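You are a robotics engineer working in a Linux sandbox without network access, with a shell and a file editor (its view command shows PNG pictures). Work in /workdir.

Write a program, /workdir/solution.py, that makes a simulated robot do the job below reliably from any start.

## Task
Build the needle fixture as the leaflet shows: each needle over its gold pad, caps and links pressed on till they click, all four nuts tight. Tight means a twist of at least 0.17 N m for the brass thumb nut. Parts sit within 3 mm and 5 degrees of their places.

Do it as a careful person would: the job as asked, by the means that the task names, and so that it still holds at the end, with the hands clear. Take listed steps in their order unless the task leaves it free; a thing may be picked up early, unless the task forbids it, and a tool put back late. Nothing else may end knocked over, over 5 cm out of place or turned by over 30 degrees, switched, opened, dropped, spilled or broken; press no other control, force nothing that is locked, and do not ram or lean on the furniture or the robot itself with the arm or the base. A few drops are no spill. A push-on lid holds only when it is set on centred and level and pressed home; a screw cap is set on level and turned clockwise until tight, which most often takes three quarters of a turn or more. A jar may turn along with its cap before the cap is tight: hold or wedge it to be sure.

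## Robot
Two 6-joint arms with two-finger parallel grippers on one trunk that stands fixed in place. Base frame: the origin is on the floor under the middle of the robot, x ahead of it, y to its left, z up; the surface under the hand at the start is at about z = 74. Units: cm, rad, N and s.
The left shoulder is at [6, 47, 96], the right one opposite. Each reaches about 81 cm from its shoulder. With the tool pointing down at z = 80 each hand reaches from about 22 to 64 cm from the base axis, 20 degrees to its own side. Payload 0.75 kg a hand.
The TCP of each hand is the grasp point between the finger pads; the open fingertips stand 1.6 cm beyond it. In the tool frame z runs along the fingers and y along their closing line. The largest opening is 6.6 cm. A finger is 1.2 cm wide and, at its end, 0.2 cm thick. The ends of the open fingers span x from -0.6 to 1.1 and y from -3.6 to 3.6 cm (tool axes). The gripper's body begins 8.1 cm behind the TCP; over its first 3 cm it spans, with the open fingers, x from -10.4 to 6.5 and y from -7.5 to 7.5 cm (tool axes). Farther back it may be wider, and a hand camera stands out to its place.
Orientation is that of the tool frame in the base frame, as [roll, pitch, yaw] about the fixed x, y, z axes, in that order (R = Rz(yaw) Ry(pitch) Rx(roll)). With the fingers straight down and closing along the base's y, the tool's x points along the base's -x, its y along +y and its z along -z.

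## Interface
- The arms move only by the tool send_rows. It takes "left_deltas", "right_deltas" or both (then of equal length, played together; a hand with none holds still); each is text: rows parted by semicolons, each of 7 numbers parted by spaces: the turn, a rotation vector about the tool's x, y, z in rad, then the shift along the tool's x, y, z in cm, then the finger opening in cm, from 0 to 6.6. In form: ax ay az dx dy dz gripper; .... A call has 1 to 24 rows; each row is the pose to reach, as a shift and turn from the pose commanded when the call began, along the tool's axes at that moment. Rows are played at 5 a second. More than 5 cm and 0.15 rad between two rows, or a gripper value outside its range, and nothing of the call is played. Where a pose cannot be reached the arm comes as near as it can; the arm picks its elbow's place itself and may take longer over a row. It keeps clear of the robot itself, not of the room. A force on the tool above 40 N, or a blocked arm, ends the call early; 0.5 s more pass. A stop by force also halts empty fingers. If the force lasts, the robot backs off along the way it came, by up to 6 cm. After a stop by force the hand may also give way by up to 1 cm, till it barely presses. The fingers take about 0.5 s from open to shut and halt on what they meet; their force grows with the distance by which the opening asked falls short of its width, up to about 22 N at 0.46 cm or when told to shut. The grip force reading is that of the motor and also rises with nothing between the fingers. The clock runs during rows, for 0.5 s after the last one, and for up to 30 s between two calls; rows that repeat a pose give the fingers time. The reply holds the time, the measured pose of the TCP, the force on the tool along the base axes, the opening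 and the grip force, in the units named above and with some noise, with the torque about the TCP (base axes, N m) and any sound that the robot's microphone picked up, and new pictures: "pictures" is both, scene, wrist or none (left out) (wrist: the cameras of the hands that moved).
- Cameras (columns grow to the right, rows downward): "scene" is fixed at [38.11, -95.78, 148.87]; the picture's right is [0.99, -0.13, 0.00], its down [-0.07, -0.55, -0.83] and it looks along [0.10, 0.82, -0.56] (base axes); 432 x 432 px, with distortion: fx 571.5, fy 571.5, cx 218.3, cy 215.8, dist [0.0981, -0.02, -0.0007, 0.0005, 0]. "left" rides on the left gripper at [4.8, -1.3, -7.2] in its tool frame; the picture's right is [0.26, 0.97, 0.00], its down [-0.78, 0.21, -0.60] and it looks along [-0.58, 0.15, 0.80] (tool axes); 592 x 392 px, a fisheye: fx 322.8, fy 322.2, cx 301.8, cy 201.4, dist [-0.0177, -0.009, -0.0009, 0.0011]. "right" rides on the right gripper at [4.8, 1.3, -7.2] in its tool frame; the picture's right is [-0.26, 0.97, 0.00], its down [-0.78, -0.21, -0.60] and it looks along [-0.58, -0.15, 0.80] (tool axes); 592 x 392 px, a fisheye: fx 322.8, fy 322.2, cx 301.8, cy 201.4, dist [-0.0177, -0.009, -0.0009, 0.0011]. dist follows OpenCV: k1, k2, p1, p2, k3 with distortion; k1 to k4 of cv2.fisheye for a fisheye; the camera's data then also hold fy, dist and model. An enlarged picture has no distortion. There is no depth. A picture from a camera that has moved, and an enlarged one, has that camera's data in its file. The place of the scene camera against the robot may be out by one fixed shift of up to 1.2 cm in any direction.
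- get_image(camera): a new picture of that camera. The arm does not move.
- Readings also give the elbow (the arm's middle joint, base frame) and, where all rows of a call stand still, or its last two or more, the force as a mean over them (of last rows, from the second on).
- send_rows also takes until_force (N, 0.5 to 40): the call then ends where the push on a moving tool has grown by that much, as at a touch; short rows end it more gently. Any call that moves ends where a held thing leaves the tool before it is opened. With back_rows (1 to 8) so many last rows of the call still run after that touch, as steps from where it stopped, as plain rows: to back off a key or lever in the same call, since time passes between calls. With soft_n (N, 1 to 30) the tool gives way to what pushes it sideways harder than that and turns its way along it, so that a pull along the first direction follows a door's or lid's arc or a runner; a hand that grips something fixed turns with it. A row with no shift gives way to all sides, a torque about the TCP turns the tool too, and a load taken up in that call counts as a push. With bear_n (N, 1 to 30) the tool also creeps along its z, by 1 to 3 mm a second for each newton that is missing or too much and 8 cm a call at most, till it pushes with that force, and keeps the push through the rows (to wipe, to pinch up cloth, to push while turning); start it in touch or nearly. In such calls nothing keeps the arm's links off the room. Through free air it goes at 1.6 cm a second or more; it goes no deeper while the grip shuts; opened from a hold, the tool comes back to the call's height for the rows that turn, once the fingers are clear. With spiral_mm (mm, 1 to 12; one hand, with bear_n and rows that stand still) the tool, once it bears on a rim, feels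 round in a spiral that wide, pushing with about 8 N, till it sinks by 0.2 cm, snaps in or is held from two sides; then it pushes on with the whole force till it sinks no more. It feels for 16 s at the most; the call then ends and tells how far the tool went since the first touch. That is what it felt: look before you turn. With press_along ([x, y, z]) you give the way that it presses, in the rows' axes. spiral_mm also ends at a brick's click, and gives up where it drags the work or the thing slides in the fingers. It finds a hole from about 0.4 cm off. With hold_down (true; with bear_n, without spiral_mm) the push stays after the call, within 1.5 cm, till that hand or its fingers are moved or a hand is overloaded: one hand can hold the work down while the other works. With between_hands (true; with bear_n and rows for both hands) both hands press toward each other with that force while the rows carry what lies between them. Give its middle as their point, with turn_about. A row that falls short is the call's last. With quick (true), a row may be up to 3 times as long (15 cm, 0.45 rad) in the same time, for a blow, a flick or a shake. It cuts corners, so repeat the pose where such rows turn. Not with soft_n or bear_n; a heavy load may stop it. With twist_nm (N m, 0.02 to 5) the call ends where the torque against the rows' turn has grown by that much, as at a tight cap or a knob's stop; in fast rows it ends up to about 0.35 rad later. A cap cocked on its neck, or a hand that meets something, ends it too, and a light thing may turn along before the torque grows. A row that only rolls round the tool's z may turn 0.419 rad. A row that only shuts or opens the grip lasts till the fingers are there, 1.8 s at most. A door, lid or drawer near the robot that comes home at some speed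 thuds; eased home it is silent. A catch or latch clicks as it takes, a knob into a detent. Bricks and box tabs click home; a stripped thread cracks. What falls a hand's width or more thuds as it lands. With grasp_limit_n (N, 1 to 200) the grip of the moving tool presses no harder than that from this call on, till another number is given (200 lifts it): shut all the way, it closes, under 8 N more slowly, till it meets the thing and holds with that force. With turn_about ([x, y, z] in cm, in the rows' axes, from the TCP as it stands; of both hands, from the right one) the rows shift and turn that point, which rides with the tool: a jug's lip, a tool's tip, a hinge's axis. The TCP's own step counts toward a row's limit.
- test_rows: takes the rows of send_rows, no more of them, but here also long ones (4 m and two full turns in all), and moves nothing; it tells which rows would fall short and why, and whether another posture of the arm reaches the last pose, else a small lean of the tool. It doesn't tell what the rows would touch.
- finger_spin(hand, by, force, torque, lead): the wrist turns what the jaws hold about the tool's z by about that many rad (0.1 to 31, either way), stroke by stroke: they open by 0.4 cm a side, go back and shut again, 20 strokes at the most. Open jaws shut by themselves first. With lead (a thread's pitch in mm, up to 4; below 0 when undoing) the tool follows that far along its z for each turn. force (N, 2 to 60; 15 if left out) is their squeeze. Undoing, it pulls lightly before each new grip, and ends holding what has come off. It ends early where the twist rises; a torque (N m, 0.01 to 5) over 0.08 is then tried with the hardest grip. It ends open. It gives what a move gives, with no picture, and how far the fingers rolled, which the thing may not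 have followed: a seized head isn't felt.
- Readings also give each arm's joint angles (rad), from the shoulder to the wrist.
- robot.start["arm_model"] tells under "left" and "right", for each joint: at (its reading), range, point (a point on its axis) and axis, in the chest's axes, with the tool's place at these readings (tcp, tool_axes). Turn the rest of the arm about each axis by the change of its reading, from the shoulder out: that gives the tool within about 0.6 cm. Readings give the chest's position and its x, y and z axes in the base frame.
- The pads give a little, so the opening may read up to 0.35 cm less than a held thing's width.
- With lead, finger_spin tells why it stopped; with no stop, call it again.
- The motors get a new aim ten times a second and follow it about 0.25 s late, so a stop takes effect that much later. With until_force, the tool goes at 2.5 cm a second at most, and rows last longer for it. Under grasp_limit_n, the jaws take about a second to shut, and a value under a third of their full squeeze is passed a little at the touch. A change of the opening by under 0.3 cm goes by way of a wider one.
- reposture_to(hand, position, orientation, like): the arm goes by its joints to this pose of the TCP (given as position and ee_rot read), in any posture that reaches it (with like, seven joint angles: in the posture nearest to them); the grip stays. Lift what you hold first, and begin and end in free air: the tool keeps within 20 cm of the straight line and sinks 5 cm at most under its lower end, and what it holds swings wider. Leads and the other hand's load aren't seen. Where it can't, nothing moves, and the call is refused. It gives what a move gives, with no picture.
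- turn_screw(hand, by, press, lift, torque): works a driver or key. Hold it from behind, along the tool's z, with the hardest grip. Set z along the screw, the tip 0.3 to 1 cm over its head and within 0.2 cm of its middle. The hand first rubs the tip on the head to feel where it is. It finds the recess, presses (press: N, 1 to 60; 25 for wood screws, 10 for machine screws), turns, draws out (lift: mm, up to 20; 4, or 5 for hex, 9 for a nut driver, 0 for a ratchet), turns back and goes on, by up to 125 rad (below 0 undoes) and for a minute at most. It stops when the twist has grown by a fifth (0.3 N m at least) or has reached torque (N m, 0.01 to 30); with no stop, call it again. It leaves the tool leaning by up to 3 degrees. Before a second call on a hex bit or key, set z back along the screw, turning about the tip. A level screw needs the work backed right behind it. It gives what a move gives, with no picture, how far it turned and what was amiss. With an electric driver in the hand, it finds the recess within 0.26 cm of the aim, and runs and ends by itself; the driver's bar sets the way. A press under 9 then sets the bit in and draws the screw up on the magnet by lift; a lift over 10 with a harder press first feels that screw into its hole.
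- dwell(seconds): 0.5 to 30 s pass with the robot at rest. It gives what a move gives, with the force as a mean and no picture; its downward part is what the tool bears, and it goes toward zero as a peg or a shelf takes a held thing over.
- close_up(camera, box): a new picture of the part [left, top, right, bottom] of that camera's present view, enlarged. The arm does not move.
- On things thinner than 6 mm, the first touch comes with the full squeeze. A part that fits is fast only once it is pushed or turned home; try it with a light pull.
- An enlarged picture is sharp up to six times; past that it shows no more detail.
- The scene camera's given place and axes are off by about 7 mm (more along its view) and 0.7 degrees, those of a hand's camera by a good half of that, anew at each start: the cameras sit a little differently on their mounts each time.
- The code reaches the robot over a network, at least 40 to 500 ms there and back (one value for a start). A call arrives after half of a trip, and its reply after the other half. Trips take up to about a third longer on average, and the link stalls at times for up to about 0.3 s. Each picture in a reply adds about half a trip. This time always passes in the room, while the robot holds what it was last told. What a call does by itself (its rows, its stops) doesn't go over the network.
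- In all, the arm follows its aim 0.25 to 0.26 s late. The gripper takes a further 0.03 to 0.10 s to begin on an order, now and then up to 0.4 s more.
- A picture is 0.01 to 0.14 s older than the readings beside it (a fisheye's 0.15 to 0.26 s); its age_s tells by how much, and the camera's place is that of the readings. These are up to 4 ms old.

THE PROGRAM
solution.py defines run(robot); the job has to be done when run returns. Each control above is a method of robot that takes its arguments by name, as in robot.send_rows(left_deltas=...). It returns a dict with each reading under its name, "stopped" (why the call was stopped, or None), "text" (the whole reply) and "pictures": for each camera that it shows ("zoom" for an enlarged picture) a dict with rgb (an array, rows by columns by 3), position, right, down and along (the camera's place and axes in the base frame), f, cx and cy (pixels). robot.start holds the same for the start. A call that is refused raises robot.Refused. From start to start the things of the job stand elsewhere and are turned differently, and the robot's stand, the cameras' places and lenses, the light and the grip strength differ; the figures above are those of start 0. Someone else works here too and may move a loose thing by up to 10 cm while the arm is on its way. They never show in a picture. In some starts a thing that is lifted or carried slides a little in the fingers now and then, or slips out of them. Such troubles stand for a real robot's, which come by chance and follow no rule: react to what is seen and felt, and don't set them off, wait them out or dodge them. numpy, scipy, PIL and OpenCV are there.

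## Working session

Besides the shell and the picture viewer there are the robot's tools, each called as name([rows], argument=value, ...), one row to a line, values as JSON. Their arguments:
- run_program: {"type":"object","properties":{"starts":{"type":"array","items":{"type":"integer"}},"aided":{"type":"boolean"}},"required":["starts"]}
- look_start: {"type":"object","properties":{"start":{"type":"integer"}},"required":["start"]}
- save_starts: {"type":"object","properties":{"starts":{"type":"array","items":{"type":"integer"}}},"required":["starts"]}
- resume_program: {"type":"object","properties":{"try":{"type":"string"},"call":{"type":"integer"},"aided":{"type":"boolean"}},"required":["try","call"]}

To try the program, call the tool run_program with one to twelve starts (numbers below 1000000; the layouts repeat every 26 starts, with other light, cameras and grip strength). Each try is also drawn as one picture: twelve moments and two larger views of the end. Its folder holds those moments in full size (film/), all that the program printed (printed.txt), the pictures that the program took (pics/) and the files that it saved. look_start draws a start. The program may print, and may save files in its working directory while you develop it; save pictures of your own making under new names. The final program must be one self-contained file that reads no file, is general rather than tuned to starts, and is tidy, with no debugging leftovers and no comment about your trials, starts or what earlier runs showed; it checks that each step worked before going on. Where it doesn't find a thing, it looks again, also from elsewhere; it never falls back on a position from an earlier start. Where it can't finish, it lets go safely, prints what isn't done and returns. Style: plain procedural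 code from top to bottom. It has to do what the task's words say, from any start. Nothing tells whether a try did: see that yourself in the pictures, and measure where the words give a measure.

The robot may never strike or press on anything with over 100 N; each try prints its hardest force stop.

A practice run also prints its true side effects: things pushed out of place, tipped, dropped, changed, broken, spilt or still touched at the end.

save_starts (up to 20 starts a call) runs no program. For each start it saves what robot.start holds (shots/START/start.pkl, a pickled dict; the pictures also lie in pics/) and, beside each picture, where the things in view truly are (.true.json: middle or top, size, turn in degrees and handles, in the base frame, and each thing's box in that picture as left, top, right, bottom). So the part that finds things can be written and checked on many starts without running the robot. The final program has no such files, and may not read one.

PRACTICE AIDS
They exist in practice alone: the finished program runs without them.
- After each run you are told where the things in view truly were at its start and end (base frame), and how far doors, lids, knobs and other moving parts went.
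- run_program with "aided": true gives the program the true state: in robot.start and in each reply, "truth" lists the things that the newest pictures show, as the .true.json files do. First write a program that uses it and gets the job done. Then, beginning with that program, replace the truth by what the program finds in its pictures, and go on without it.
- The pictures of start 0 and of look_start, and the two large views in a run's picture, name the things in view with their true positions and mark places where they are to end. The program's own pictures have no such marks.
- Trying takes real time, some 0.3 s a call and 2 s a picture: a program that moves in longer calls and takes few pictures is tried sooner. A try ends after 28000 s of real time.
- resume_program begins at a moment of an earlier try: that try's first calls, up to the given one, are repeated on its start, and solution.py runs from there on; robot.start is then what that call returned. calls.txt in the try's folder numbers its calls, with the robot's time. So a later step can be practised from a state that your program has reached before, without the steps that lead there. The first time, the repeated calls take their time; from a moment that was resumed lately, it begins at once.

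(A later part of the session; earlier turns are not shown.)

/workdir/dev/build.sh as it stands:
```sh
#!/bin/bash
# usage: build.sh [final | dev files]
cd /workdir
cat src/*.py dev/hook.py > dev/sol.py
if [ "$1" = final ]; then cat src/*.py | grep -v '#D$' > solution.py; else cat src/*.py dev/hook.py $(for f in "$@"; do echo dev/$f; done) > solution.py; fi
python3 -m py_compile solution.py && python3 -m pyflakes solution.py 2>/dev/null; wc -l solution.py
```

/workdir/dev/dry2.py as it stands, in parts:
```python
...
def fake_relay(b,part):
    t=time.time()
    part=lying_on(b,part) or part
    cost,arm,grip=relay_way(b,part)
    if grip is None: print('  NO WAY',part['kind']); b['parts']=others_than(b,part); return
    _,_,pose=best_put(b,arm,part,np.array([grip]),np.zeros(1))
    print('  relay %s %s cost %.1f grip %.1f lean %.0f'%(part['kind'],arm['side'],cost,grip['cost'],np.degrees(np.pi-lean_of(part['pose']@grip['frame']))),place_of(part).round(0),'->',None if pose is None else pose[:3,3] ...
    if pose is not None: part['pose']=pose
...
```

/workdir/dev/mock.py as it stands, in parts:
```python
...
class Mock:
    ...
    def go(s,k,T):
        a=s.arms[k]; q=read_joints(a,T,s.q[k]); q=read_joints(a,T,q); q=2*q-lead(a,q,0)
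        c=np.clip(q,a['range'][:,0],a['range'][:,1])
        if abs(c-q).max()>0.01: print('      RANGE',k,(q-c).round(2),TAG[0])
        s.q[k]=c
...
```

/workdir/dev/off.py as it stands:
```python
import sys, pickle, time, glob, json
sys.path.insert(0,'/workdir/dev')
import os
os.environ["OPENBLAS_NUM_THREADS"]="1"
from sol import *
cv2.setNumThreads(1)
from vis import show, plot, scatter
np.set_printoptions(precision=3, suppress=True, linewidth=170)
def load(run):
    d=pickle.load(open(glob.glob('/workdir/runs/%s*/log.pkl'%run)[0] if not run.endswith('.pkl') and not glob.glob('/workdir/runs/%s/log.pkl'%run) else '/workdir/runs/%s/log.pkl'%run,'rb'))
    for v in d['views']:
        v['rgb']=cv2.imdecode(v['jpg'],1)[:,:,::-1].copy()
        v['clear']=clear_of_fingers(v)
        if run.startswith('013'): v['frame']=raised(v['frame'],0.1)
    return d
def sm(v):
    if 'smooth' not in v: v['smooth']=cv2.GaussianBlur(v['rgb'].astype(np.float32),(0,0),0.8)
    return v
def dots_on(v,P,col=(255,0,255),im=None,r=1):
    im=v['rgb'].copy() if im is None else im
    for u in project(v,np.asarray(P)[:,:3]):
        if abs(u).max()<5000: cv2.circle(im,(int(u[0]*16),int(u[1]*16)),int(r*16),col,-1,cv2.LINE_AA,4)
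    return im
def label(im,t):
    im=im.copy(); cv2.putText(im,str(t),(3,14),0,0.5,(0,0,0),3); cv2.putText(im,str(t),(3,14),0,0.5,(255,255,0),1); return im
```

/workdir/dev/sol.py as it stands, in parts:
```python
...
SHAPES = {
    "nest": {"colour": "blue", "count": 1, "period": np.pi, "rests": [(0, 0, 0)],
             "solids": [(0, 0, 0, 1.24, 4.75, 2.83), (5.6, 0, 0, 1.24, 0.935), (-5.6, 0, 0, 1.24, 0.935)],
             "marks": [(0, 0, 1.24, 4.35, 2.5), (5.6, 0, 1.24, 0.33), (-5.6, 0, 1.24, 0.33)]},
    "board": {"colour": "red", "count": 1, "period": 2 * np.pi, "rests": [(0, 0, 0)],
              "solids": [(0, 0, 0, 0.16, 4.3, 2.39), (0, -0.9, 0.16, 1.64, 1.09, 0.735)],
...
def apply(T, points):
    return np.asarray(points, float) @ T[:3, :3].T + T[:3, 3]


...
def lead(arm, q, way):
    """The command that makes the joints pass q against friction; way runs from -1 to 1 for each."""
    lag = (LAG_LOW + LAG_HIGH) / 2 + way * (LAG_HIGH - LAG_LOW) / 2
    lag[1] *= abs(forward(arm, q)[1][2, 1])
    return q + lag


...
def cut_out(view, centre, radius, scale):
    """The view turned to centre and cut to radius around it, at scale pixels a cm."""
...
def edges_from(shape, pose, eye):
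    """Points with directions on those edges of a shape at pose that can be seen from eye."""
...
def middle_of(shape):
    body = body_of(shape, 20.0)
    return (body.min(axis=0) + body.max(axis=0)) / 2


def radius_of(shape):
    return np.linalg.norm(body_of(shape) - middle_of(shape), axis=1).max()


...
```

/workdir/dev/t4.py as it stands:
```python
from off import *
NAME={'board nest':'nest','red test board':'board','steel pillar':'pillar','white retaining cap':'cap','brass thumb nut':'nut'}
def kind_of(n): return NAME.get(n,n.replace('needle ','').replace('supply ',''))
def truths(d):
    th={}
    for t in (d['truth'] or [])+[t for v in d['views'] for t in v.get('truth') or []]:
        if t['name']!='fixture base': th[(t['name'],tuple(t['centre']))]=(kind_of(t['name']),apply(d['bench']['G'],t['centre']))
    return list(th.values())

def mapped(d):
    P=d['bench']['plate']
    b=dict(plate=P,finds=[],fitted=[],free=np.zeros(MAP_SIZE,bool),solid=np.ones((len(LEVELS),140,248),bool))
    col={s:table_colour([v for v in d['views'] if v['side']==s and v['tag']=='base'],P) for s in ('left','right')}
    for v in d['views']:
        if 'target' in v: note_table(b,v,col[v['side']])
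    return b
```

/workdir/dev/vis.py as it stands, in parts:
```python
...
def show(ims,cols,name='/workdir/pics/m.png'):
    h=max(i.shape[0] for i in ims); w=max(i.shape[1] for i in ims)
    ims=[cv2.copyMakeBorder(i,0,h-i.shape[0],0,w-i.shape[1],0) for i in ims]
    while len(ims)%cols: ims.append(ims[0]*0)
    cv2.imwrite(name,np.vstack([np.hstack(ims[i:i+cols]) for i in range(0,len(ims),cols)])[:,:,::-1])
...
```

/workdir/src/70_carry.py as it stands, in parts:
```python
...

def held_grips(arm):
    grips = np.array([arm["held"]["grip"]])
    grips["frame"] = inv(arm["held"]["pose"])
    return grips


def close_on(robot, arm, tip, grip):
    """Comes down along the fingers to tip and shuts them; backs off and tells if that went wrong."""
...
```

```bash
cd /workdir; python3 - <<'E'
s=open('dev/mock.py').read()
s=s.replace("; q=2*q-lead(a,q,0)\n","; q=np.clip(s.q[k],2*q-lead(a,q,1),2*q-lead(a,q,-1))\n")
open('dev/mock.py','w').write(s)
p='src/70_carry.py'; s=open(p).read()
s=s.replace('''def held_grips(arm):
    grips = np.array([arm["held"]["grip"]])
    grips["frame"] = inv(arm["held"]["pose"])
    return grips


''','').replace("held_grips(arm)","np.array([grip])")
open(p,'w').write(s)
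p='src/75_fit.py'; s=open(p).read()
s=s.replace("held_grips(arm)",'np.array([arm["held"]["grip"]])')
open(p,'w').write(s)
E
dev/build.sh; cd dev; python3 mock.py 5 2>&1 | uniq -c | tail -30;  grep -v "settle\|in hand\|dots\|seen\|stroke\|regrip" /tmp/notes_5.txt | head -70 | cut -c1-150
```

```text
2239 solution.py
      1 == 5
      1 fitted 18 sim time 1624 calls 673
      1 cpu 124
   0    0 direct nest 4.7
   0    0 take nest right [37.1  5.3 74.7] lean 17 w 5.66 cost 0.6
   5    1   at grip [-0.  0.  0.]
   6    1   shut 5.56 of 5.66
  13    1   off [ 0.   -0.01  2.65]
  14    1     sink to 1.60 [-0.01  0.    1.59] w 5.56 F [0 0 0] Mz 0.00 
  15    1     sink to -0.05 [-0.02  0.02 -0.06] w 5.56 F [0 0 0] Mz 0.00 
  20    1   check #3 0.80 [-0.  0.  0.] [ 0. -0.  0.] 
  20    1 FITTED nest
  20    2 direct board 1.8
  20    2 take board right [37.9 -8.2 74.8] lean 17 w 1.47 cost 0.0
  25    2   at grip [ 0.   -0.   -0.01]
  26    2   shut 1.37 of 1.47
  33    3   off [-0.02  0.03  0.7 ]
  34    3     sink to -0.20 [-0.01  0.   -0.2 ] w 1.37 F [0 0 0] Mz 0.00 
  35    3     wiggled [-0.01 -0.   -0.33] w 1.37 F [0 0 0] Mz 0.00 
  40    3   check #7 0.80 [0. 0. 0.] [-0. -0. -0.] 
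  40    3 FITTED board
  40    5 drag plan 10.4 right 19 [ 42.  -13.9] -14 ['cap', 'cap', 'pillar', 'pillar', 'pillar']
  40    8 relay cost 0.5
  40    8 take cap right [ 52.5 -19.1  74.7] lean 1 w 1.57 cost 0.0
  46    8   at grip [0.02 0.06 0.03]
  47    8   shut 1.47 of 1.57
  48   10 put cap [ 51.8 -27.5  74. ] lean 0 cost 0.5
  52   11   down [-0.04  0.02  0.03]
  54   13 drag plan 9.4 right 19 [ 42.  -13.9] -14 ['cap', 'pillar', 'pillar', 'pillar']
  54   16 relay cost 0.5
  54   16 take cap right [ 33.2 -19.8  74.9] lean 1 w 1.57 cost 0.0
  59   16   at grip [-0.01  0.01  0.  ]
  60   16   shut 1.47 of 1.57
  61   18 put cap [ 32.2 -26.5  74. ] lean 0 cost 0.5
  64   19   down [ 0.01 -0.05  0.05]
  66   20 drag plan 8.4 right 19 [ 42.  -13.9] -14 ['pillar', 'pillar', 'pillar']
  66   22 relay cost 1.0
  66   22 take pillar right [ 46.7 -18.   75.1] lean 1 w 1.58 cost 0.0
  71   23   at grip [ 0.01 -0.03 -0.  ]
  72   23   shut 1.48 of 1.58
  73   24 put pillar [ 43.5 -28.5  74. ] lean 0 cost 1.0
  76   24   down [ 0.01 -0.02  0.05]
  78   26 drag plan 7.4 right 19 [ 42.  -13.9] -14 ['pillar', 'pillar']
  78   28 relay cost 0.9
  78   28 take pillar right [ 38.5 -23.   75. ] lean 1 w 1.58 cost 0.0
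  83   28   at grip [ 0.04  0.01 -0.01]
  84   28   shut 1.48 of 1.58
  85   29 put pillar [ 37.2 -27.   74. ] lean 0 cost 0.9
  89   30   down [ 0.01 -0.03  0.05]
  91   32 drag plan 6.5 right 19 [ 42.  -13.9] -14 ['pillar']
  91   33 relay cost 1.0
  91   33 take pillar right [ 42.8 -23.9  75. ] lean 2 w 1.58 cost 0.0
  96   34   at grip [-0.01 -0.   -0.  ]
  97   34   shut 1.48 of 1.58
  98   35 put pillar [31.5 -9.2 74. ] lean 0 cost 1.2
 101   35   down [ 0.04 -0.02  0.05]
 103   37 drag plan 5.5 right 19 [ 42.  -13.9] -14 []
 107   37   at grip [-0.  0. -0.]
 108   37   shut 1.00 of 1.10
 110   38   dragged [ 0.03 -0.01  0.02] w 1.00 F [0 0 0] Mz 0.00 
 111   38   dragged [0.01 0.01 0.02] w 1.00 F [0 0 0] Mz 0.00 
 115   38 base at [ 42.  -13.9] -14 out -0.9
 115   39 direct cap 0.3
 115   39 take cap right [ 51.8 -27.5  74.8] lean 0 w 1.57 cost 0.0
 120   40   at grip [ 0.01 -0.   -0.  ]
 121   40   shut 1.47 of 1.57
 128   40   off [-0.01  0.02  1.45]
 129   40     sink to 0.40 [-0.02  0.02  0.39] w 1.47 F [0 0 0] Mz 0.00 
 130   40     sink to -0.10 [-0.    0.04 -0.07] w 1.47 F [0 0 0] Mz 0.00 
 136   41   check #22 0.80 [ 0. -0.  0.] [ 0.  0. -0.] 
 136   41 FITTED cap
 136   41 direct cap 0.5
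 136   41 take cap right [ 32.2 -26.5  74.8] lean 0 w 1.57 cost 0.0
```

run_program(starts=[0,5,17,13,3,7], aided=true)

```text
start 0: the program ran to its end; ended at 1223 s after 596 calls; force stops 2, the hardest at 41 N; side effects: none; picture: runs/018_start0/film.png
truly, at the start (base frame, cm): fixture base middle [55.5, -1.5, 76.5], turned -90.0 degrees; board nest middle [40.9, 4.7, 74.6], turned -87.0 degrees; red test board middle [40.1, -11.9, 74.8], turned -126.0 degrees; steel pillar middle [41.7, -26.0, 75.2], turned -49.0 degrees; red needle arm middle [57.5, 15.7, 75.9], turned -1.0 degrees; steel pillar middle [33.0, -15.9, 75.2], turned 176.0 degrees; yellow needle arm middle [51.3, 14.7, 75.9], turned -168.0 degrees; steel pillar middle [47.5, -27.9, 75.2], turned -116.0 degrees; green needle arm middle [64.0, 19.3, 75.9], turned -169.0 degrees; steel pillar middle [55.3, -17.3, 75.2], turned 155.0 degrees; black needle arm middle [33.3, 7.7, 74.5], turned -18.0 degrees; white retaining cap middle [33.0, -2.4, 74.8], turned -99.0 degrees; white retaining cap middle [50.0, -17.4, 74.8], turned -72.0 degrees; brass thumb nut middle [59.6, -24.0, 75.0], turned -5.0 degrees; brass thumb nut middle [39.8, -21.0, 75.0], turned -9.0 degrees; brass thumb nut middle [32.5, -20.9, 75.0], turned 22.0 degrees
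truly, at the end (base frame, cm): fixture base middle [41.3, -13.4, 76.5], turned -106.0 degrees; board nest middle [38.4, -12.5, 75.7], turned -106.0 degrees; red test board middle [38.5, -12.5, 76.9], turned -106.0 degrees; steel pillar middle [41.7, -26.0, 75.2], turned -49.0 degrees; red needle arm middle [57.5, 15.7, 75.9], turned -1.0 degrees; steel pillar middle [34.8, 1.4, 75.2], turned -167.0 degrees; yellow needle arm middle [51.3, 14.7, 75.9], turned -168.0 degrees; steel pillar middle [47.5, -27.9, 75.2], turned -116.0 degrees; green needle arm middle [64.0, 19.3, 75.9], turned -169.0 degrees; steel pillar middle [51.2, -27.5, 75.2], turned -109.0 degrees; black needle arm middle [33.3, 7.7, 74.5], turned -18.0 degrees; white retaining cap middle [36.8, -17.9, 77.2], turned -83.0 degrees; white retaining cap middle [39.9, -7.1, 77.2], turned -87.0 degrees; brass thumb nut middle [59.6, -24.0, 75.0], turned -5.0 degrees; brass thumb nut middle [32.5, -26.1, 75.0], turned 84.0 degrees; brass thumb nut middle [38.0, -28.7, 75.2], turned 43.0 degrees
Trying again: the fingers didn't get hold of the nut
Trying again: the nut isn't where it was
Trying again: stopped in row 9 (right hand): the force on the tool passed its limit at 41 N (the readings are from after the stop); the commanded pose is now the measured one
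Trying again: the black link isn't where it was
Trying again: stopped in row 2 (right hand): the force on the tool passed its limit at 40 N (the readings are from after the stop); the commanded pose is now the measured one
Trying again: the black link sits askew in the fingers
Trying again: the black link isn't where it was
Stopped: no black link is to be found
Not fitted: black link, pillar, pillar, pillar, pillar, red arm, yellow arm, green arm, black arm, nut, nut, nut, nut
{'reposture_to': [4.0, 9.0], 'send_rows': [440.0, 1369.0], 'get_image': [2.0, 5.0], 'close_up': [150.0, 355.0]} cpu 228 wall 2086 MB 185

start 5: the program ran to its end; ended at 1001 s after 505 calls; force stops 4, the hardest at 43 N; side effects: nj link red is still touched; picture: runs/018_start5/film.png
truly, at the start (base frame, cm): fixture base middle [55.5, -1.5, 76.5], turned -90.0 degrees; board nest middle [37.3, 5.7, 74.6], turned -92.0 degrees; red test board middle [38.2, -7.8, 74.8], turned -95.0 degrees; steel pillar middle [59.3, -17.5, 75.2], turned 12.0 degrees; red needle arm middle [43.6, 25.4, 74.5], turned 80.0 degrees; steel pillar middle [47.2, -17.4, 75.2], turned -87.0 degrees; yellow needle arm middle [47.6, 16.8, 75.9], turned 0.0 degrees; steel pillar middle [43.4, -23.3, 75.2], turned -162.0 degrees; green needle arm middle [62.2, 19.1, 75.9], turned -52.0 degrees; steel pillar middle [39.1, -22.5, 75.2], turned -25.0 degrees; black needle arm middle [55.3, 20.8, 75.9], turned -4.0 degrees; white retaining cap middle [52.9, -18.4, 74.8], turned 86.0 degrees; white retaining cap middle [33.7, -19.3, 74.8], turned 0.0 degrees; brass thumb nut middle [55.5, -23.5, 75.0], turned 95.0 degrees; brass thumb nut middle [67.4, -15.6, 75.0], turned 82.0 degrees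; brass thumb nut middle [64.6, -20.5, 75.0], turned 72.0 degrees
truly, at the end (base frame, cm): fixture base middle [40.2, -13.2, 76.5], turned -94.0 degrees; board nest middle [37.2, -13.0, 75.7], turned -94.0 degrees; red test board middle [37.1, -13.1, 76.9], turned -94.0 degrees; steel pillar middle [59.3, -17.5, 75.2], turned 12.0 degrees; red needle arm middle [43.6, 25.4, 74.5], turned 80.0 degrees; steel pillar middle [47.1, -27.1, 75.2], turned 45.0 degrees; yellow needle arm middle [47.6, 16.8, 75.9], turned 0.0 degrees; steel pillar middle [42.3, -27.2, 75.2], turned -169.0 degrees; green needle arm middle [62.2, 19.1, 75.9], turned -52.0 degrees; steel pillar middle [37.2, -26.2, 75.2], turned -78.0 degrees; black needle arm middle [55.3, 20.8, 75.9], turned -4.0 degrees; white retaining cap middle [36.8, -18.6, 77.2], turned 69.0 degrees; white retaining cap middle [37.5, -7.4, 77.2], turned -109.0 degrees; brass thumb nut middle [55.5, -23.5, 75.0], turned 95.0 degrees; brass thumb nut middle [67.4, -15.6, 75.0], turned 82.0 degrees; brass thumb nut middle [64.6, -20.5, 75.0], turned 72.0 degrees
Trying again: stopped in row 16 (right hand): the held thing left the tool; the commanded pose is now the measured one
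Trying again: stopped in row 4 (right hand): the force on the tool passed its limit at 40 N (the readings are from after the stop); the commanded pose is now the measured one
Trying again: stopped in row 4 (right hand): the force on the tool passed its limit at 40 N (the readings are from after the stop); the commanded pose is now the measured one
Trying again: stopped in row 2 (right hand): the force on the tool passed its limit at 43 N (the readings are from after the stop); the commanded pose is now the measured one
Trying again: stopped in row 4 (right hand): the force on the tool passed its limit at 40 N (the readings are from after the stop); the commanded pose is now the measured one
Trying again: the red link isn't where it was
Trying again: the red link won't go in
Trying again: the red link isn't where it was
Trying again: something lies where the red link was to go
Trying again: row 1 steps farther than a row can; nothing moved
Trying again: row 1 steps farther than a row can; nothing moved
Trying again: row 1 steps farther than a row can; nothing moved
Trying again: row 1 steps farther than a row can; nothing moved
Not fitted: red link, black link, pillar, pillar, pillar, pillar, red arm, yellow arm, green arm, black arm, nut, nut, nut, nut
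{'reposture_to': [5.0, 11.0], 'send_rows': [381.0, 1131.0], 'get_image': [3.0, 8.0], 'close_up': [112.0, 267.0]} cpu 202 wall 1749 MB 181

start 17: the program ran to its end; ended at 1050 s after 431 calls; force stops 0; side effects: nj link red is still touched; picture: runs/018_start17/film.png
truly, at the start (base frame, cm): fixture base middle [50.5, -16.5, 76.5], turned -90.0 degrees; board nest middle [32.7, -38.2, 74.6], turned -142.0 degrees; red test board middle [32.3, -25.2, 74.8], turned -95.0 degrees; steel pillar middle [61.2, -11.1, 75.2], turned 3.0 degrees; red needle arm middle [55.0, 7.8, 74.5], turned -85.0 degrees; steel pillar middle [46.8, -40.7, 75.2], turned -167.0 degrees; yellow needle arm middle [37.9, -11.1, 74.5], turned -78.0 degrees; steel pillar middle [28.8, -10.2, 75.2], turned -93.0 degrees; green needle arm middle [55.8, 0.6, 75.9], turned -1.0 degrees; steel pillar middle [55.3, -29.6, 75.2], turned -99.0 degrees; black needle arm middle [48.8, -0.7, 75.1], turned 172.0 degrees; white retaining cap middle [47.3, -33.4, 74.8], turned -19.0 degrees; white retaining cap middle [33.5, -5.6, 74.8], turned -83.0 degrees; brass thumb nut middle [30.1, -14.7, 75.0], turned -169.0 degrees; brass thumb nut middle [36.2, -16.1, 75.0], turned 134.0 degrees; brass thumb nut middle [55.2, -38.5, 75.0], turned 80.0 degrees
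truly, at the end (base frame, cm): fixture base middle [46.8, -19.3, 76.5], turned -95.0 degrees; board nest middle [43.9, -19.1, 75.7], turned -95.0 degrees; red test board middle [43.9, -19.0, 76.9], turned -95.0 degrees; steel pillar middle [61.2, -11.1, 75.2], turned 3.0 degrees; red needle arm middle [55.0, 7.8, 74.5], turned -85.0 degrees; steel pillar middle [46.8, -40.7, 75.2], turned -167.0 degrees; yellow needle arm middle [32.0, -19.7, 74.5], turned -119.0 degrees; steel pillar middle [28.8, -10.2, 75.2], turned -93.0 degrees; green needle arm middle [55.8, 0.6, 75.9], turned -1.0 degrees; steel pillar middle [59.0, -31.6, 75.2], turned -51.0 degrees; black needle arm middle [48.8, -0.7, 75.1], turned 172.0 degrees; white retaining cap middle [43.4, -24.7, 77.2], turned 6.0 degrees; white retaining cap middle [44.3, -13.5, 77.2], turned -54.0 degrees; brass thumb nut middle [30.1, -14.7, 75.0], turned -169.0 degrees; brass thumb nut middle [36.2, -16.1, 75.0], turned 134.0 degrees; brass thumb nut middle [55.2, -38.5, 75.0], turned 80.0 degrees
Trying again: the red link isn't where it was
Trying again: something lies where the red link was to go
Trying again: row 1 steps farther than a row can; nothing moved
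Trying again: row 1 steps farther than a row can; nothing moved
Trying again: row 1 steps farther than a row can; nothing moved
Trying again: row 1 steps farther than a row can; nothing moved
Trying again: row 1 steps farther than a row can; nothing moved
Trying again: row 1 steps farther than a row can; nothing moved
Trying again: row 1 steps farther than a row can; nothing moved
Trying again: row 1 steps farther than a row can; nothing moved
Trying again: row 1 steps farther than a row can; nothing moved
Trying again: row 1 steps farther than a row can; nothing moved
Trying again: row 1 steps farther than a row can; nothing moved
Not fitted: red link, black link, pillar, pillar, pillar, pillar, red arm, yellow arm, green arm, black arm, nut, nut, nut, nut
{'reposture_to': [2.0, 7.0], 'send_rows': [275.0, 947.0], 'get_image': [2.0, 5.0], 'close_up': [141.0, 329.0]} cpu 326 wall 1782 MB 192

start 13: the program ran to its end; ended at 1084 s after 567 calls; force stops 3, the hardest at 42 N; side effects: none; picture: runs/018_start13/film.png
truly, at the start (base frame, cm): fixture base middle [55.5, 8.5, 76.5], turned -90.0 degrees; board nest middle [41.5, 13.7, 74.6], turned -87.0 degrees; red test board middle [35.3, -1.0, 74.8], turned -14.0 degrees; steel pillar middle [59.6, -13.3, 75.2], turned 126.0 degrees; red needle arm middle [48.5, 31.9, 75.9], turned -176.0 degrees; steel pillar middle [53.5, -7.1, 75.2], turned -77.0 degrees; yellow needle arm middle [41.2, 18.8, 75.1], turned 115.0 degrees; steel pillar middle [57.5, -9.2, 75.2], turned -64.0 degrees; green needle arm middle [57.7, 28.3, 75.8], turned -127.0 degrees; steel pillar middle [42.4, -2.4, 75.2], turned -88.0 degrees; black needle arm middle [71.9, 36.0, 74.5], turned 173.0 degrees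; white retaining cap middle [33.1, 11.3, 74.8], turned -68.0 degrees; white retaining cap middle [33.8, -17.2, 74.8], turned -179.0 degrees; brass thumb nut middle [43.7, -11.5, 75.0], turned 157.0 degrees; brass thumb nut middle [49.3, -11.4, 75.0], turned 176.0 degrees; brass thumb nut middle [33.2, -7.4, 75.0], turned 98.0 degrees
truly, at the end (base frame, cm): fixture base middle [37.4, 14.0, 76.5], turned -72.0 degrees; board nest middle [34.6, 13.1, 75.7], turned 108.0 degrees; red test board middle [34.6, 13.1, 76.9], turned -72.0 degrees; steel pillar middle [59.6, -13.3, 75.2], turned 126.0 degrees; red needle arm middle [48.5, 31.9, 75.9], turned -176.0 degrees; steel pillar middle [53.5, -7.1, 75.2], turned -77.0 degrees; yellow needle arm middle [36.7, -5.5, 74.6], turned 170.0 degrees; steel pillar middle [57.5, -9.2, 75.2], turned -64.0 degrees; green needle arm middle [57.7, 28.3, 75.8], turned -127.0 degrees; steel pillar middle [42.4, -2.2, 75.2], turned -96.0 degrees; black needle arm middle [71.9, 36.0, 74.5], turned 173.0 degrees; white retaining cap middle [36.3, 7.7, 77.2], turned 69.0 degrees; white retaining cap middle [32.8, 18.4, 77.2], turned 123.0 degrees; brass thumb nut middle [43.7, -11.5, 75.0], turned 157.0 degrees; brass thumb nut middle [49.3, -11.4, 75.0], turned 176.0 degrees; brass thumb nut middle [33.2, -7.4, 75.0], turned 98.0 degrees
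Trying again: the fingers didn't get hold of the cap
Trying again: the cap isn't where it was
Trying again: the black link won't go in
Trying again: stopped in row 2 (left hand): the force on the tool passed its limit at 42 N (the readings are from after the stop); the commanded pose is now the measured one
Trying again: stopped in row 4 (left hand): the force on the tool passed its limit at 40 N (the readings are from after the stop); the commanded pose is now the measured one
Trying again: stopped in row 4 (left hand): the force on the tool passed its limit at 40 N (the readings are from after the stop); the commanded pose is now the measured one
Trying again: the pillar slipped out
Trying again: the fingers were stopped
Trying again: row 1 steps farther than a row can; nothing moved
Trying again: row 1 steps farther than a row can; nothing moved
Trying again: row 1 steps farther than a row can; nothing moved
Trying again: row 1 steps farther than a row can; nothing moved
Trying again: row 1 steps farther than a row can; nothing moved
Trying again: row 1 steps farther than a row can; nothing moved
Trying again: row 1 steps farther than a row can; nothing moved
Trying again: row 1 steps farther than a row can; nothing moved
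Trying again: row 1 steps farther than a row can; nothing moved
Trying again: row 1 steps farther than a row can; nothing moved
Trying again: row 1 steps farther than a row can; nothing moved
Trying again: row 1 steps farther than a row can; nothing moved
Trying again: row 1 steps farther than a row can; nothing moved
Not fitted: pillar, pillar, pillar, pillar, red arm, yellow arm, green arm, black arm, nut, nut, nut, nut
{'reposture_to': [3.0, 9.0], 'send_rows': [419.0, 1289.0], 'get_image': [2.0, 5.0], 'close_up': [130.0, 316.0]} cpu 228 wall 1983 MB 180

start 3: the program ran to its end; ended at 1244 s after 511 calls; force stops 0; side effects: none; picture: runs/018_start3/film.png
truly, at the start (base frame, cm): fixture base middle [55.5, -6.5, 76.5], turned -90.0 degrees; board nest middle [41.1, -0.6, 74.6], turned -90.0 degrees; red test board middle [41.9, -14.0, 74.8], turned -88.0 degrees; steel pillar middle [58.6, -20.7, 75.2], turned 168.0 degrees; red needle arm middle [59.2, 11.4, 75.9], turned 2.0 degrees; steel pillar middle [50.8, -33.3, 75.2], turned -39.0 degrees; yellow needle arm middle [30.8, 1.3, 74.5], turned -179.0 degrees; steel pillar middle [40.5, -21.5, 75.2], turned 65.0 degrees; green needle arm middle [47.4, 11.5, 75.6], turned -166.0 degrees; steel pillar middle [55.9, -24.6, 75.2], turned 159.0 degrees; black needle arm middle [39.2, 4.6, 74.9], turned 74.0 degrees; white retaining cap middle [33.7, -6.0, 74.8], turned 12.0 degrees; white retaining cap middle [35.4, -19.0, 74.8], turned -54.0 degrees; brass thumb nut middle [36.1, -29.4, 75.0], turned 51.0 degrees; brass thumb nut middle [48.8, -20.2, 75.0], turned 102.0 degrees; brass thumb nut middle [44.0, -28.8, 75.0], turned -155.0 degrees
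truly, at the end (base frame, cm): fixture base middle [44.5, -14.9, 76.5], turned -111.0 degrees; board nest middle [41.7, -13.8, 75.7], turned -111.0 degrees; red test board middle [41.8, -13.8, 76.9], turned -111.0 degrees; steel pillar middle [48.1, -30.4, 75.2], turned 162.0 degrees; red needle arm middle [59.2, 11.4, 75.9], turned 2.0 degrees; steel pillar middle [50.8, -33.3, 75.2], turned -39.0 degrees; yellow needle arm middle [30.8, 1.3, 74.5], turned -179.0 degrees; steel pillar middle [33.7, -26.4, 75.2], turned -161.0 degrees; green needle arm middle [47.4, 11.5, 75.6], turned -166.0 degrees; steel pillar middle [55.9, -24.6, 75.2], turned 159.0 degrees; black needle arm middle [34.9, 2.1, 74.5], turned -5.0 degrees; white retaining cap middle [39.7, -19.0, 77.2], turned 5.0 degrees; white retaining cap middle [43.7, -8.6, 77.2], turned -90.0 degrees; brass thumb nut middle [36.1, -29.4, 75.0], turned 51.0 degrees; brass thumb nut middle [53.7, -29.0, 75.0], turned 52.0 degrees; brass thumb nut middle [44.0, -28.8, 75.0], turned -155.0 degrees
Trying again: the fingers didn't get hold of the nest
Trying again: the nest isn't where it was
Trying again: the fingers didn't get hold of the base
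Trying again: the red link won't go in
Trying again: the red link isn't where it was
Trying again: the red link won't go in
Trying again: the red link isn't where it was
Trying again: the fingers didn't get hold of the red link
Trying again: the red link isn't where it was
Not fitted: red link, black link, pillar, pillar, pillar, pillar, red arm, yellow arm, green arm, black arm, nut, nut, nut, nut
{'reposture_to': [2.0, 8.0], 'send_rows': [380.0, 1295.0], 'get_image': [2.0, 6.0], 'close_up': [127.0, 356.0]} cpu 221 wall 2034 MB 188

start 7: the program ran to its end; ended at 938 s after 406 calls; force stops 0; side effects: nj link red is still touched; picture: runs/018_start7/film.png
truly, at the start (base frame, cm): fixture base middle [55.5, -1.5, 76.5], turned -90.0 degrees; board nest middle [41.9, -1.2, 74.6], turned -92.0 degrees; red test board middle [39.8, -13.8, 74.8], turned 161.0 degrees; steel pillar middle [32.2, -19.7, 75.2], turned 161.0 degrees; red needle arm middle [64.6, 26.3, 74.5], turned -168.0 degrees; steel pillar middle [34.3, -2.7, 75.2], turned 156.0 degrees; yellow needle arm middle [48.2, 24.4, 74.5], turned -79.0 degrees; steel pillar middle [59.5, -22.3, 75.2], turned 77.0 degrees; green needle arm middle [46.5, 4.4, 74.6], turned 95.0 degrees; steel pillar middle [51.7, -23.5, 75.2], turned 172.0 degrees; black needle arm middle [52.2, 16.3, 75.9], turned 0.0 degrees; white retaining cap middle [35.0, 4.3, 74.8], turned 25.0 degrees; white retaining cap middle [37.5, -27.5, 74.8], turned -10.0 degrees; brass thumb nut middle [70.6, -23.2, 75.0], turned 35.0 degrees; brass thumb nut middle [65.2, -16.3, 75.0], turned -112.0 degrees; brass thumb nut middle [44.0, -28.6, 75.0], turned 45.0 degrees
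truly, at the end (base frame, cm): fixture base middle [41.7, -12.5, 76.5], turned -110.0 degrees; board nest middle [38.9, -11.5, 75.7], turned -110.0 degrees; red test board middle [39.0, -11.5, 76.9], turned -110.0 degrees; steel pillar middle [33.0, -25.0, 75.2], turned 4.0 degrees; red needle arm middle [64.6, 26.3, 74.5], turned -168.0 degrees; steel pillar middle [34.3, -2.7, 75.2], turned 156.0 degrees; yellow needle arm middle [48.2, 24.4, 74.5], turned -79.0 degrees; steel pillar middle [59.5, -22.3, 75.2], turned 77.0 degrees; green needle arm middle [42.3, 5.2, 74.6], turned 55.0 degrees; steel pillar middle [51.7, -23.5, 75.2], turned 172.0 degrees; black needle arm middle [52.2, 16.3, 75.9], turned 0.0 degrees; white retaining cap middle [40.8, -6.2, 77.2], turned -55.0 degrees; white retaining cap middle [37.0, -16.8, 77.2], turned 60.0 degrees; brass thumb nut middle [70.6, -23.2, 75.0], turned 35.0 degrees; brass thumb nut middle [65.2, -16.3, 75.0], turned -112.0 degrees; brass thumb nut middle [44.0, -28.6, 75.0], turned 45.0 degrees
Trying again: the fingers didn't get hold of the green arm
Trying again: the fingers didn't get hold of the green arm
Trying again: the red link won't go in
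Trying again: the red link isn't where it was
Trying again: something lies where the red link was to go
Trying again: row 1 steps farther than a row can; nothing moved
Trying again: row 1 steps farther than a row can; nothing moved
Trying again: row 1 steps farther than a row can; nothing moved
Trying again: row 1 steps farther than a row can; nothing moved
Trying again: row 1 steps farther than a row can; nothing moved
Trying again: row 1 steps farther than a row can; nothing moved
Trying again: row 1 steps farther than a row can; nothing moved
Trying again: row 1 steps farther than a row can; nothing moved
Trying again: row 1 steps farther than a row can; nothing moved
Trying again: row 1 steps farther than a row can; nothing moved
Trying again: row 1 steps farther than a row can; nothing moved
Not fitted: red link, black link, pillar, pillar, pillar, pillar, red arm, yellow arm, green arm, black arm, nut, nut, nut, nut
{'reposture_to': [2.0, 7.0], 'send_rows': [293.0, 969.0], 'get_image': [2.0, 6.0], 'close_up': [98.0, 244.0]} cpu 198 wall 1571 MB 192
```

```bash
cd /workdir; sed -n '/direct red link/,$p' runs/018_start0/notes.txt | cut -c1-190 | head -90
```

```text
 298 1077 direct red link 1.5
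 298 1077 take red link left [49.  24.8 75.3] lean 9 w 0.92 cost 0.0
 301 1090   seen #76 0.91 [-0.01 -0.15 -0.07] [-1.2 -0.4  0.3]
 304 1095   at grip [-0.05 -0.04  0.01]
 305 1098   shut 0.98 of 0.92
 309 1120   dots #77 16 [-0.05 -0.04  0.02] [ 0.1 -0.1  0. ]
 309 1120   in hand #77 0.67 0.63 w 0.98 [-0.09  0.18 -0.16 -1.9  -1.4  -3.5 ] [-0.04  0.05 -0.31 -0.5  -1.4  -2.4 ]
 311 1126     settle [-0.11 -0.01  0.06]
 312 1128     settle [ 0.09 -0.02 -0.01]
 313 1131   dots #78 7 [-0.02  0.    0.02] [ 0.   0.1 -0. ]
 313 1131   in hand #78 0.70 0.70 w 0.98 [ 0.05  0.05 -0.07 -0.9   0.3  -0.8 ] [ 0.07 -0.04 -0.18 -1.4   0.1   2.6 ]
 313 1131   off [-0.06  0.04  1.62]
 314 1135     sink to 0.55 [ 0.03 -0.07  1.01] w 0.98 F [ 2. -1.  9.] Mz 0.00 
 317 1142     settle [ 0.08 -0.08  0.17]
 318 1144     settle [-0.03  0.07 -0.17]
 319 1147   dots #79 9 [-0.01 -0.01  0.03] [0.1 0.1 0. ]
 319 1147   in hand #79 0.69 0.64 w 0.98 [-0.07 -0.05 -0.08 -1.4  -1.9   3.7 ] [-0.02 -0.08 -0.14 -1.1  -1.4   3.3 ]
 319 1147   off [ 0.11 -0.02  1.8 ]
 320 1152     sink to 0.55 [-0.11  0.03  0.84] w 0.98 F [ 1. -1.  0.] Mz 0.00 
 321 1155     sink to -0.10 [-0.12 -0.01  0.54] w 0.98 F [-10.  15.   8.] Mz -0.01 
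 322 1157     press 0.6 [-0.11 -0.01  0.53] w 0.98 F [-8. 12.  9.] Mz -0.02 
 323 1160     press 1.1 [-0.07 -0.03  0.46] w 0.99 F [-10.  14.  15.] Mz -0.07 
 324 1162     press 1.6 [-0.07 -0.16  0.3 ] w 1.05 F [-7. 13. 18.] Mz -0.12 
 325 1164     heard: snap
 325 1164     press 2.1 [-0.05 -0.19 -0.04] w 1.05 F [-4. 10. 22.] Mz -0.15 
 332 1183   dots #81 27 [ 0.06 -0.02 -0.01] [-0.  0. -0.]
 332 1183   check #81 0.68 [-0.01 -0.02 -0.09] [-0.3 -0.5  1.7] truth 
 332 1183 FITTED red link
 332 1183 direct black link inf
 332 1186 relay cost 1.2
 332 1186 take black link left [41.5 24.9 75.6] lean 17 w 0.92 cost 0.0
 335 1195   seen #82 0.83 [-0.1   0.01  0.06] [-0.3 -0.6 -0.2]
 338 1201   at grip [0.01 0.02 0.02]
 339 1203   shut 1.00 of 0.92
 340 1207 put black link [39.8  1.  74. ] lean 0 cost 1.0
 342 1215   in hand #83 0.68 0.67 w 1.00 [ 0.07  0.18  0.11 -2.6   1.1  -3.8 ] [ 0.08  0.22  0.1  -3.7   1.   -3.  ]
 343 1219   down [ 0.02  0.02 -0.04]
 345 1223 direct black link 0.3
 345 1223 take black link right [39.7  1.  75.5] lean 9 w 0.92 cost 0.0
 349 1238   seen #84 0.22 [-0.65 -1.32  0.03] [ 0.1 -0.8 -4.4]
 349 1238 TROUBLE the black link isn't where it was
 349 1238 search black link 2
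 359 1282 inspect black link 0.52 -> 0.57 [39.7 -0.3 74.4] lean 89
 359 1282 direct black link inf
 359 1283 relay cost 63.8
 359 1283 take black link left [39.7 -0.3 74.4] lean 6 w 2.92 cost 6.0
 362 1296   seen #89 0.57 [-0.01 -0.17  0.1 ] [0.  0.1 0.8]
 365 1300   at grip [-0.05  0.04 -0.11]
 366 1301   shut 2.91 of 2.92
 367 1304 put black link [37.6  4.2 74.5] lean 90 cost 56.6
 370 1316   in hand #90 0.58 0.57 w 2.91 [-0.1   0.01  0.13 -1.3  -0.7  -0.2 ] [-0.11  0.01  0.27 -1.6  -3.2  -0.6 ]
 371 1319   down [ 0.18 -0.01 -0.04]
 373 1323 direct black link inf
 373 1324 relay cost 10.3
 373 1324 take black link left [38.6  5.3 74.5] lean 38 w 2.92 cost 6.0
 376 1338   seen #91 0.82 [ 0.16 -0.02  0.12] [ 0.3 -0.1 -0. ]
 379 1346   at grip [-0.08  0.    0.06]
 380 1349   shut 2.93 of 2.92
 381 1353 put black link [41.   2.2 74. ] lean 0 cost 2.5
 383 1364   in hand #92 0.72 0.71 w 2.93 [-0.07  0.04  0.13  1.4   1.4   1.4 ] [-0.13  0.05  0.21  0.6   0.9   1.6 ]
 384 1367   down [ 0.05  0.12 -0.15]
 386 1371 direct black link 0.5
 386 1371 take black link right [41.   2.1 75.5] lean 9 w 0.92 cost 0.0
 390 1385   seen #93 0.85 [-0.07  0.13  0.03] [ 0.3  1.7 -0.1]
 393 1390   at grip [-0.09 -0.1  -0.08]
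 394 1393   shut 0.99 of 0.92
 397 1404   dots #94 22 [ 0.01  0.   -0.01] [-0.  0.  0.]
 397 1405   in hand #94 0.63 0.65 w 0.99 [-0.14 -0.01  0.07  0.2  -1.9   1.  ] [-0.23 -0.13  0.32  2.   -1.8   1.2 ]
 399 1412     settle [-0.23 -0.02 -0.18]
 400 1415     settle [ 0.04  0.06 -0.1 ]
 401 1419   dots #95 12 [-0.05 -0.05 -0.01] [0.2 0.1 0. ]
 401 1420   in hand #95 0.59 0.51 w 0.99 [ 0.02 -0.13  0.32  2.3   2.6   0.4 ] [-0.92  0.04  1.3  -3.4  -8.7  -4.7 ]
 401 1420   off [ 0.03 -0.08  1.37]
 402 1426     sink to 0.55 [0.12 0.13 1.16] w 0.99 F [-8. -8. 13.] Mz -0.02 
 405 1435     settle [ 0.1  -0.07  0.1 ]
 406 1437     settle [ 0.   -0.05 -0.02]
 407 1440   dots #96 11 [ 0.03  0.04 -0.03] [ 0.  -0.2  0. ]
 407 1441   in hand #96 0.64 0.62 w 0.99 [-0.1  -0.08  0.12  1.3  -1.1   1.  ] [-0.18 -0.11  0.27  1.4  -2.8   1.1 ]
 407 1441   off [ 0.01 -0.05  1.5 ]
 408 1445     sink to 0.55 [0.19 0.06 1.04] w 0.99 F [-2. -4. 12.] Mz -0.01 
 409 1461     wiggled [0.22 0.24 1.04] w 0.99 F [4. 3. 5.] Mz -0.01 
 412 1470     settle [-0.06 -0.08 -0.04]
 413 1472     settle [ 0.03  0.04 -0.12]
 414 1476   dots #97 12 [ 0.02  0.01 -0.02] [-0.  -0.1 -0. ]
 414 1476   in hand #97 0.64 0.64 w 0.99 [-0.04  0.02 -0.04 -0.3  -2.1   0.1 ] [-0.01  0.01 -0.09 -0.   -1.9   0.3 ]
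 414 1476   off [ 0.05 -0.03  1.72]
 415 1482     sink to 0.55 [0.27 0.11 1.01] w 0.99 F [-4. -1. 11.] Mz 0.01 
 416 1495     wiggled [0.24 0.21 1.04] w 0.99 F [1. 1. 5.] Mz 0.07 
 419 1503     settle [ 0.03 -0.09 -0.01]
 420 1506     settle [-0.07  0.12 -0.09]
```

```bash
cd /workdir; cat > dev/s1.py <<'E'
from off import *
# usage: s1.py size cols run:n,n,n run:tag ...
size,cols=int(sys.argv[1]),int(sys.argv[2]); ims=[]
for arg in sys.argv[3:]:
    run,sel=arg.split(':')[:2]; raw=arg.count(':')>1
    d=pickle.load(open('/workdir/runs/%s/log.pkl'%run.replace('/','_start'),'rb'))
    for v in d['views']:
        if (sel[0].isdigit() and str(v['n']) in sel.split(',')) or (not sel[0].isdigit() and sel in v['tag']):
            v['rgb']=cv2.imdecode(v['jpg'],1)[:,:,::-1].copy(); im=v['rgb']
            if 'fit' in v:
                k,T=v['fit']
                if raw:
                    c=cut_out(dict(v,clear=np.ones(im.shape[:2],np.float32)),apply(T,middle_of(SHAPES[k])),radius_of(SHAPES[k])+float(arg.split(':')[2]),size/2/(radius_of(SHAPES[k])+float(arg.split(':')[2])))
                    c['rgb']=c['rgb'].clip(0,255).astype(np.uint8); v=dict(v,**c); v.pop('model',0); v.pop('fy',0)
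                im=dots_on(v,edges_from(SHAPES[k],T,v['frame'][:3,3]),r=1.0)
            ims.append(label(cv2.resize(im,(size,size*im.shape[0]//im.shape[1]),interpolation=cv2.INTER_AREA),'%s %d %s'%(run,v['n'],v['tag'])))
show(ims,cols)
E
cd dev; python3 s1.py 380 4 018/0:76,77,78,79,81,94,95,96:1.2
```

```text
(no output)
```

View /workdir/pics/m.png

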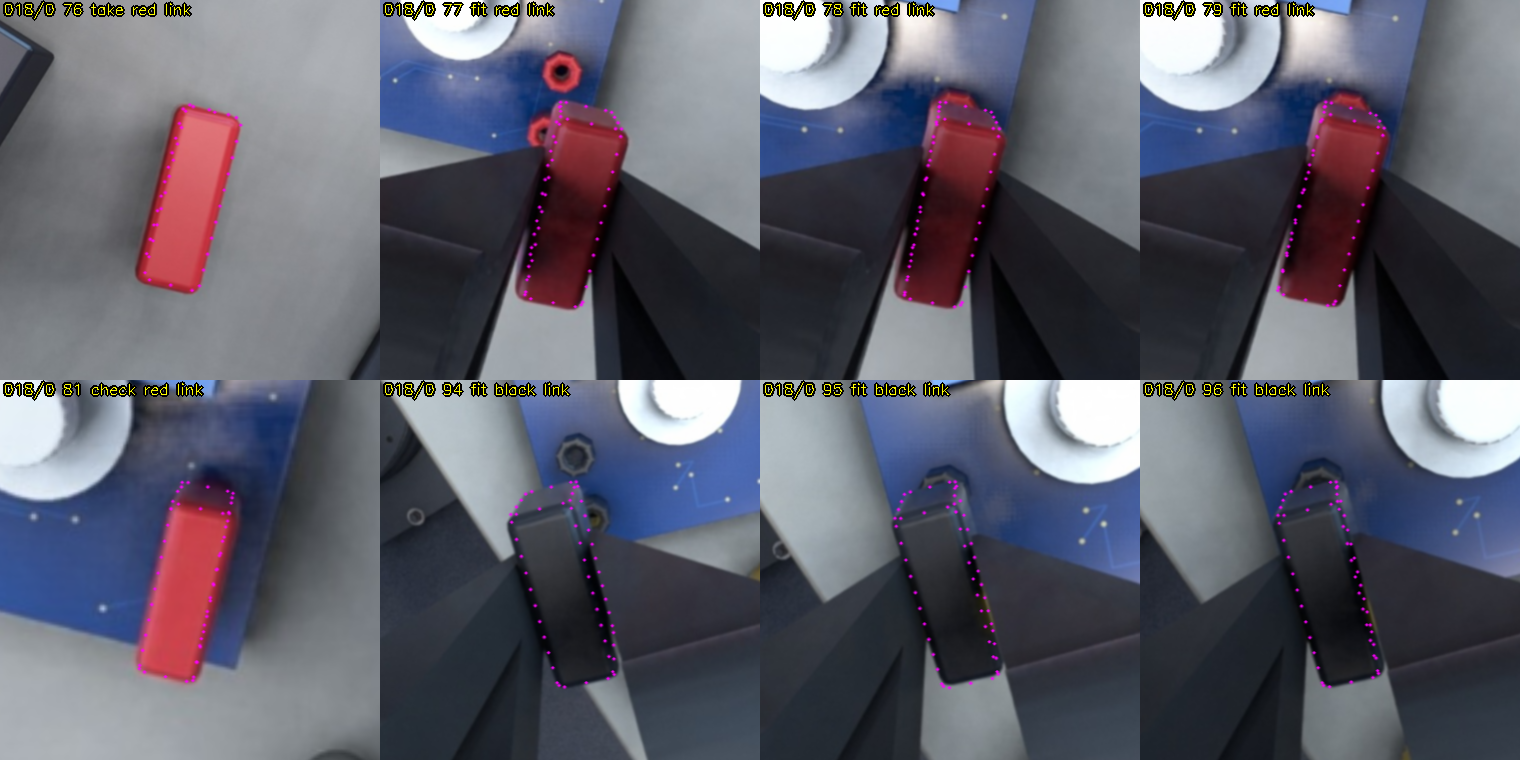

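```bash
cd /workdir; grep -h "link" runs/018_start{5,17,13,3,7}/notes.txt | grep -v "direct\|TROUBLE\|search\|drag plan" | cut -c1-120 | head -50; cd dev;  python3 s1.py 500 3 018/0:87,88,89,91,92,93:0.3
```

```text
  78  382 stock nest:0.81 board:0.94 cap:0.82 cap:0.80 pillar:0.90 pillar:0.90 pillar:0.82 pillar:0.81 nut:0.84 nut:0.83
 274 1008 take red link right [30.7  6.8 75.5] lean 9 w 0.92 cost 0.0
 322 1145 put red link [33.2 -1.2 74. ] lean 0 cost 0.7
 323 1151 put red link [33.2 -2.5 74. ] lean 0 cost 0.7
 331 1182 take red link right [33.2 -2.6 75.5] lean 0 w 0.92 cost 0.0
 377 1327 put red link [33.5  0.5 74. ] lean 0 cost 0.7
 378 1333 put red link [35.8  0.2 74. ] lean 0 cost 0.7
 385 1350 take red link right [35.8  0.2 75.5] lean 0 w 0.92 cost 0.0
 392 1382 take red link left [37.1  1.2 74.4] lean 39 w 2.92 cost 6.0
 399 1404 put red link [33.   1.5 74. ] lean 0 cost 2.5
 404 1419 take red link right [33.   1.3 75.5] lean 0 w 0.92 cost 0.0
 473 1635 put red link [34.2  0.2 74. ] lean 0 cost 0.2
 478 1654 take red link right [34.2  0.4 75.5] lean 0 w 0.92 cost 0.0
 490 1701 inspect red link 0.64 -> 0.81 [34.2  1.6 74.5] lean 90
 490 1704 take red link left [34.2  1.6 74.5] lean 48 w 2.92 cost 6.0
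 497 1723 put red link [35.2  1.2 74. ] lean 0 cost 1.4
 501 1740 put red link [40.   1.5 74. ] lean 0 cost 1.7
 501 1742 put red link [31.8  4.5 74. ] lean 0 cost 1.6
 501 1744 put red link [31.8  0.8 74. ] lean 0 cost 1.5
 501 1747 put red link [39.  3. 74.] lean 0 cost 1.7
  72  303 inspect red link 0.64 -> 0.69 [44.3 10.5 75.4] lean 1
  95  559 stock nest:0.75 board:0.92 cap:0.87 cap:0.82 pillar:0.92 pillar:0.87 pillar:0.86 pillar:0.77 nut:0.84 nut:0.83
 290 1299 take black link right [ 39.2 -28.9  75.6] lean 1 w 0.92 cost 0.0
 298 1319 put black link [ 35. -28.  74.] lean 0 cost 0.2
 381 1615 take red link left [44.3 10.5 75.4] lean 1 w 0.92 cost 0.0
 389 1640 put red link [31.2 -3.8 74. ] lean 0 cost 1.0
 395 1663 take red link right [31.2 -3.8 75.5] lean 0 w 0.92 cost 0.0
 408 1717 inspect red link 0.55 -> 0.61 [32.2 -2.8 74.4] lean 90
 408 1719 take red link left [32.2 -2.8 74.4] lean 38 w 2.92 cost 6.0
 416 1743 put red link [31.5 -4.2 74. ] lean 0 cost 2.5
 420 1761 put red link [34.5 -8.5 74. ] lean 0 cost 2.6
 420 1763 put red link [35. -6. 74.] lean 0 cost 2.6
 420 1765 put red link [27.8 -6.5 74. ] lean 0 cost 2.6
 420 1767 put red link [35.2 -8.  74. ] lean 0 cost 2.6
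 420 1769 put red link [36.8 -9.  74. ] lean 0 cost 2.6
 420 1771 put red link [28.2 -4.8 74. ] lean 0 cost 2.5
 420 1773 put red link [36.2 -8.2 74. ] lean 0 cost 2.6
 420 1775 put red link [35.8 -5.2 74. ] lean 0 cost 2.6
 420 1777 put red link [35.2 -8.2 74. ] lean 0 cost 2.6
 420 1778 put red link [35.  -6.8 74. ] lean 0 cost 2.6
 420 1780 put red link [27.  -4.5 74. ] lean 0 cost 2.6
  78  391 stock nest:0.72 board:0.89 cap:0.75 cap:0.72 pillar:0.88 pillar:0.85 pillar:0.85 pillar:0.83 nut:0.84 nut:0.83
 150  655 take red link left [33.5 16.8 75.5] lean 1 w 0.92 cost 0.0
 159  681 put red link [32.2 34.  74. ] lean 0 cost 0.5
 165  709 take black link left [43.4  1.3 75.6] lean 2 w 0.92 cost 0.0
 172  729 put black link [31.8  4.8 74. ] lean 0 cost 1.0
 317 1192 take red link left [32.5 33.9 75.5] lean 17 w 0.92 cost 0.0
 358 1298 FITTED red link
 358 1298 take black link left [31.8  4.6 75.5] lean 0 w 0.92 cost 0.0
 425 1521 put black link [51.5 13.5 74. ] lean 0 cost 0.9
```

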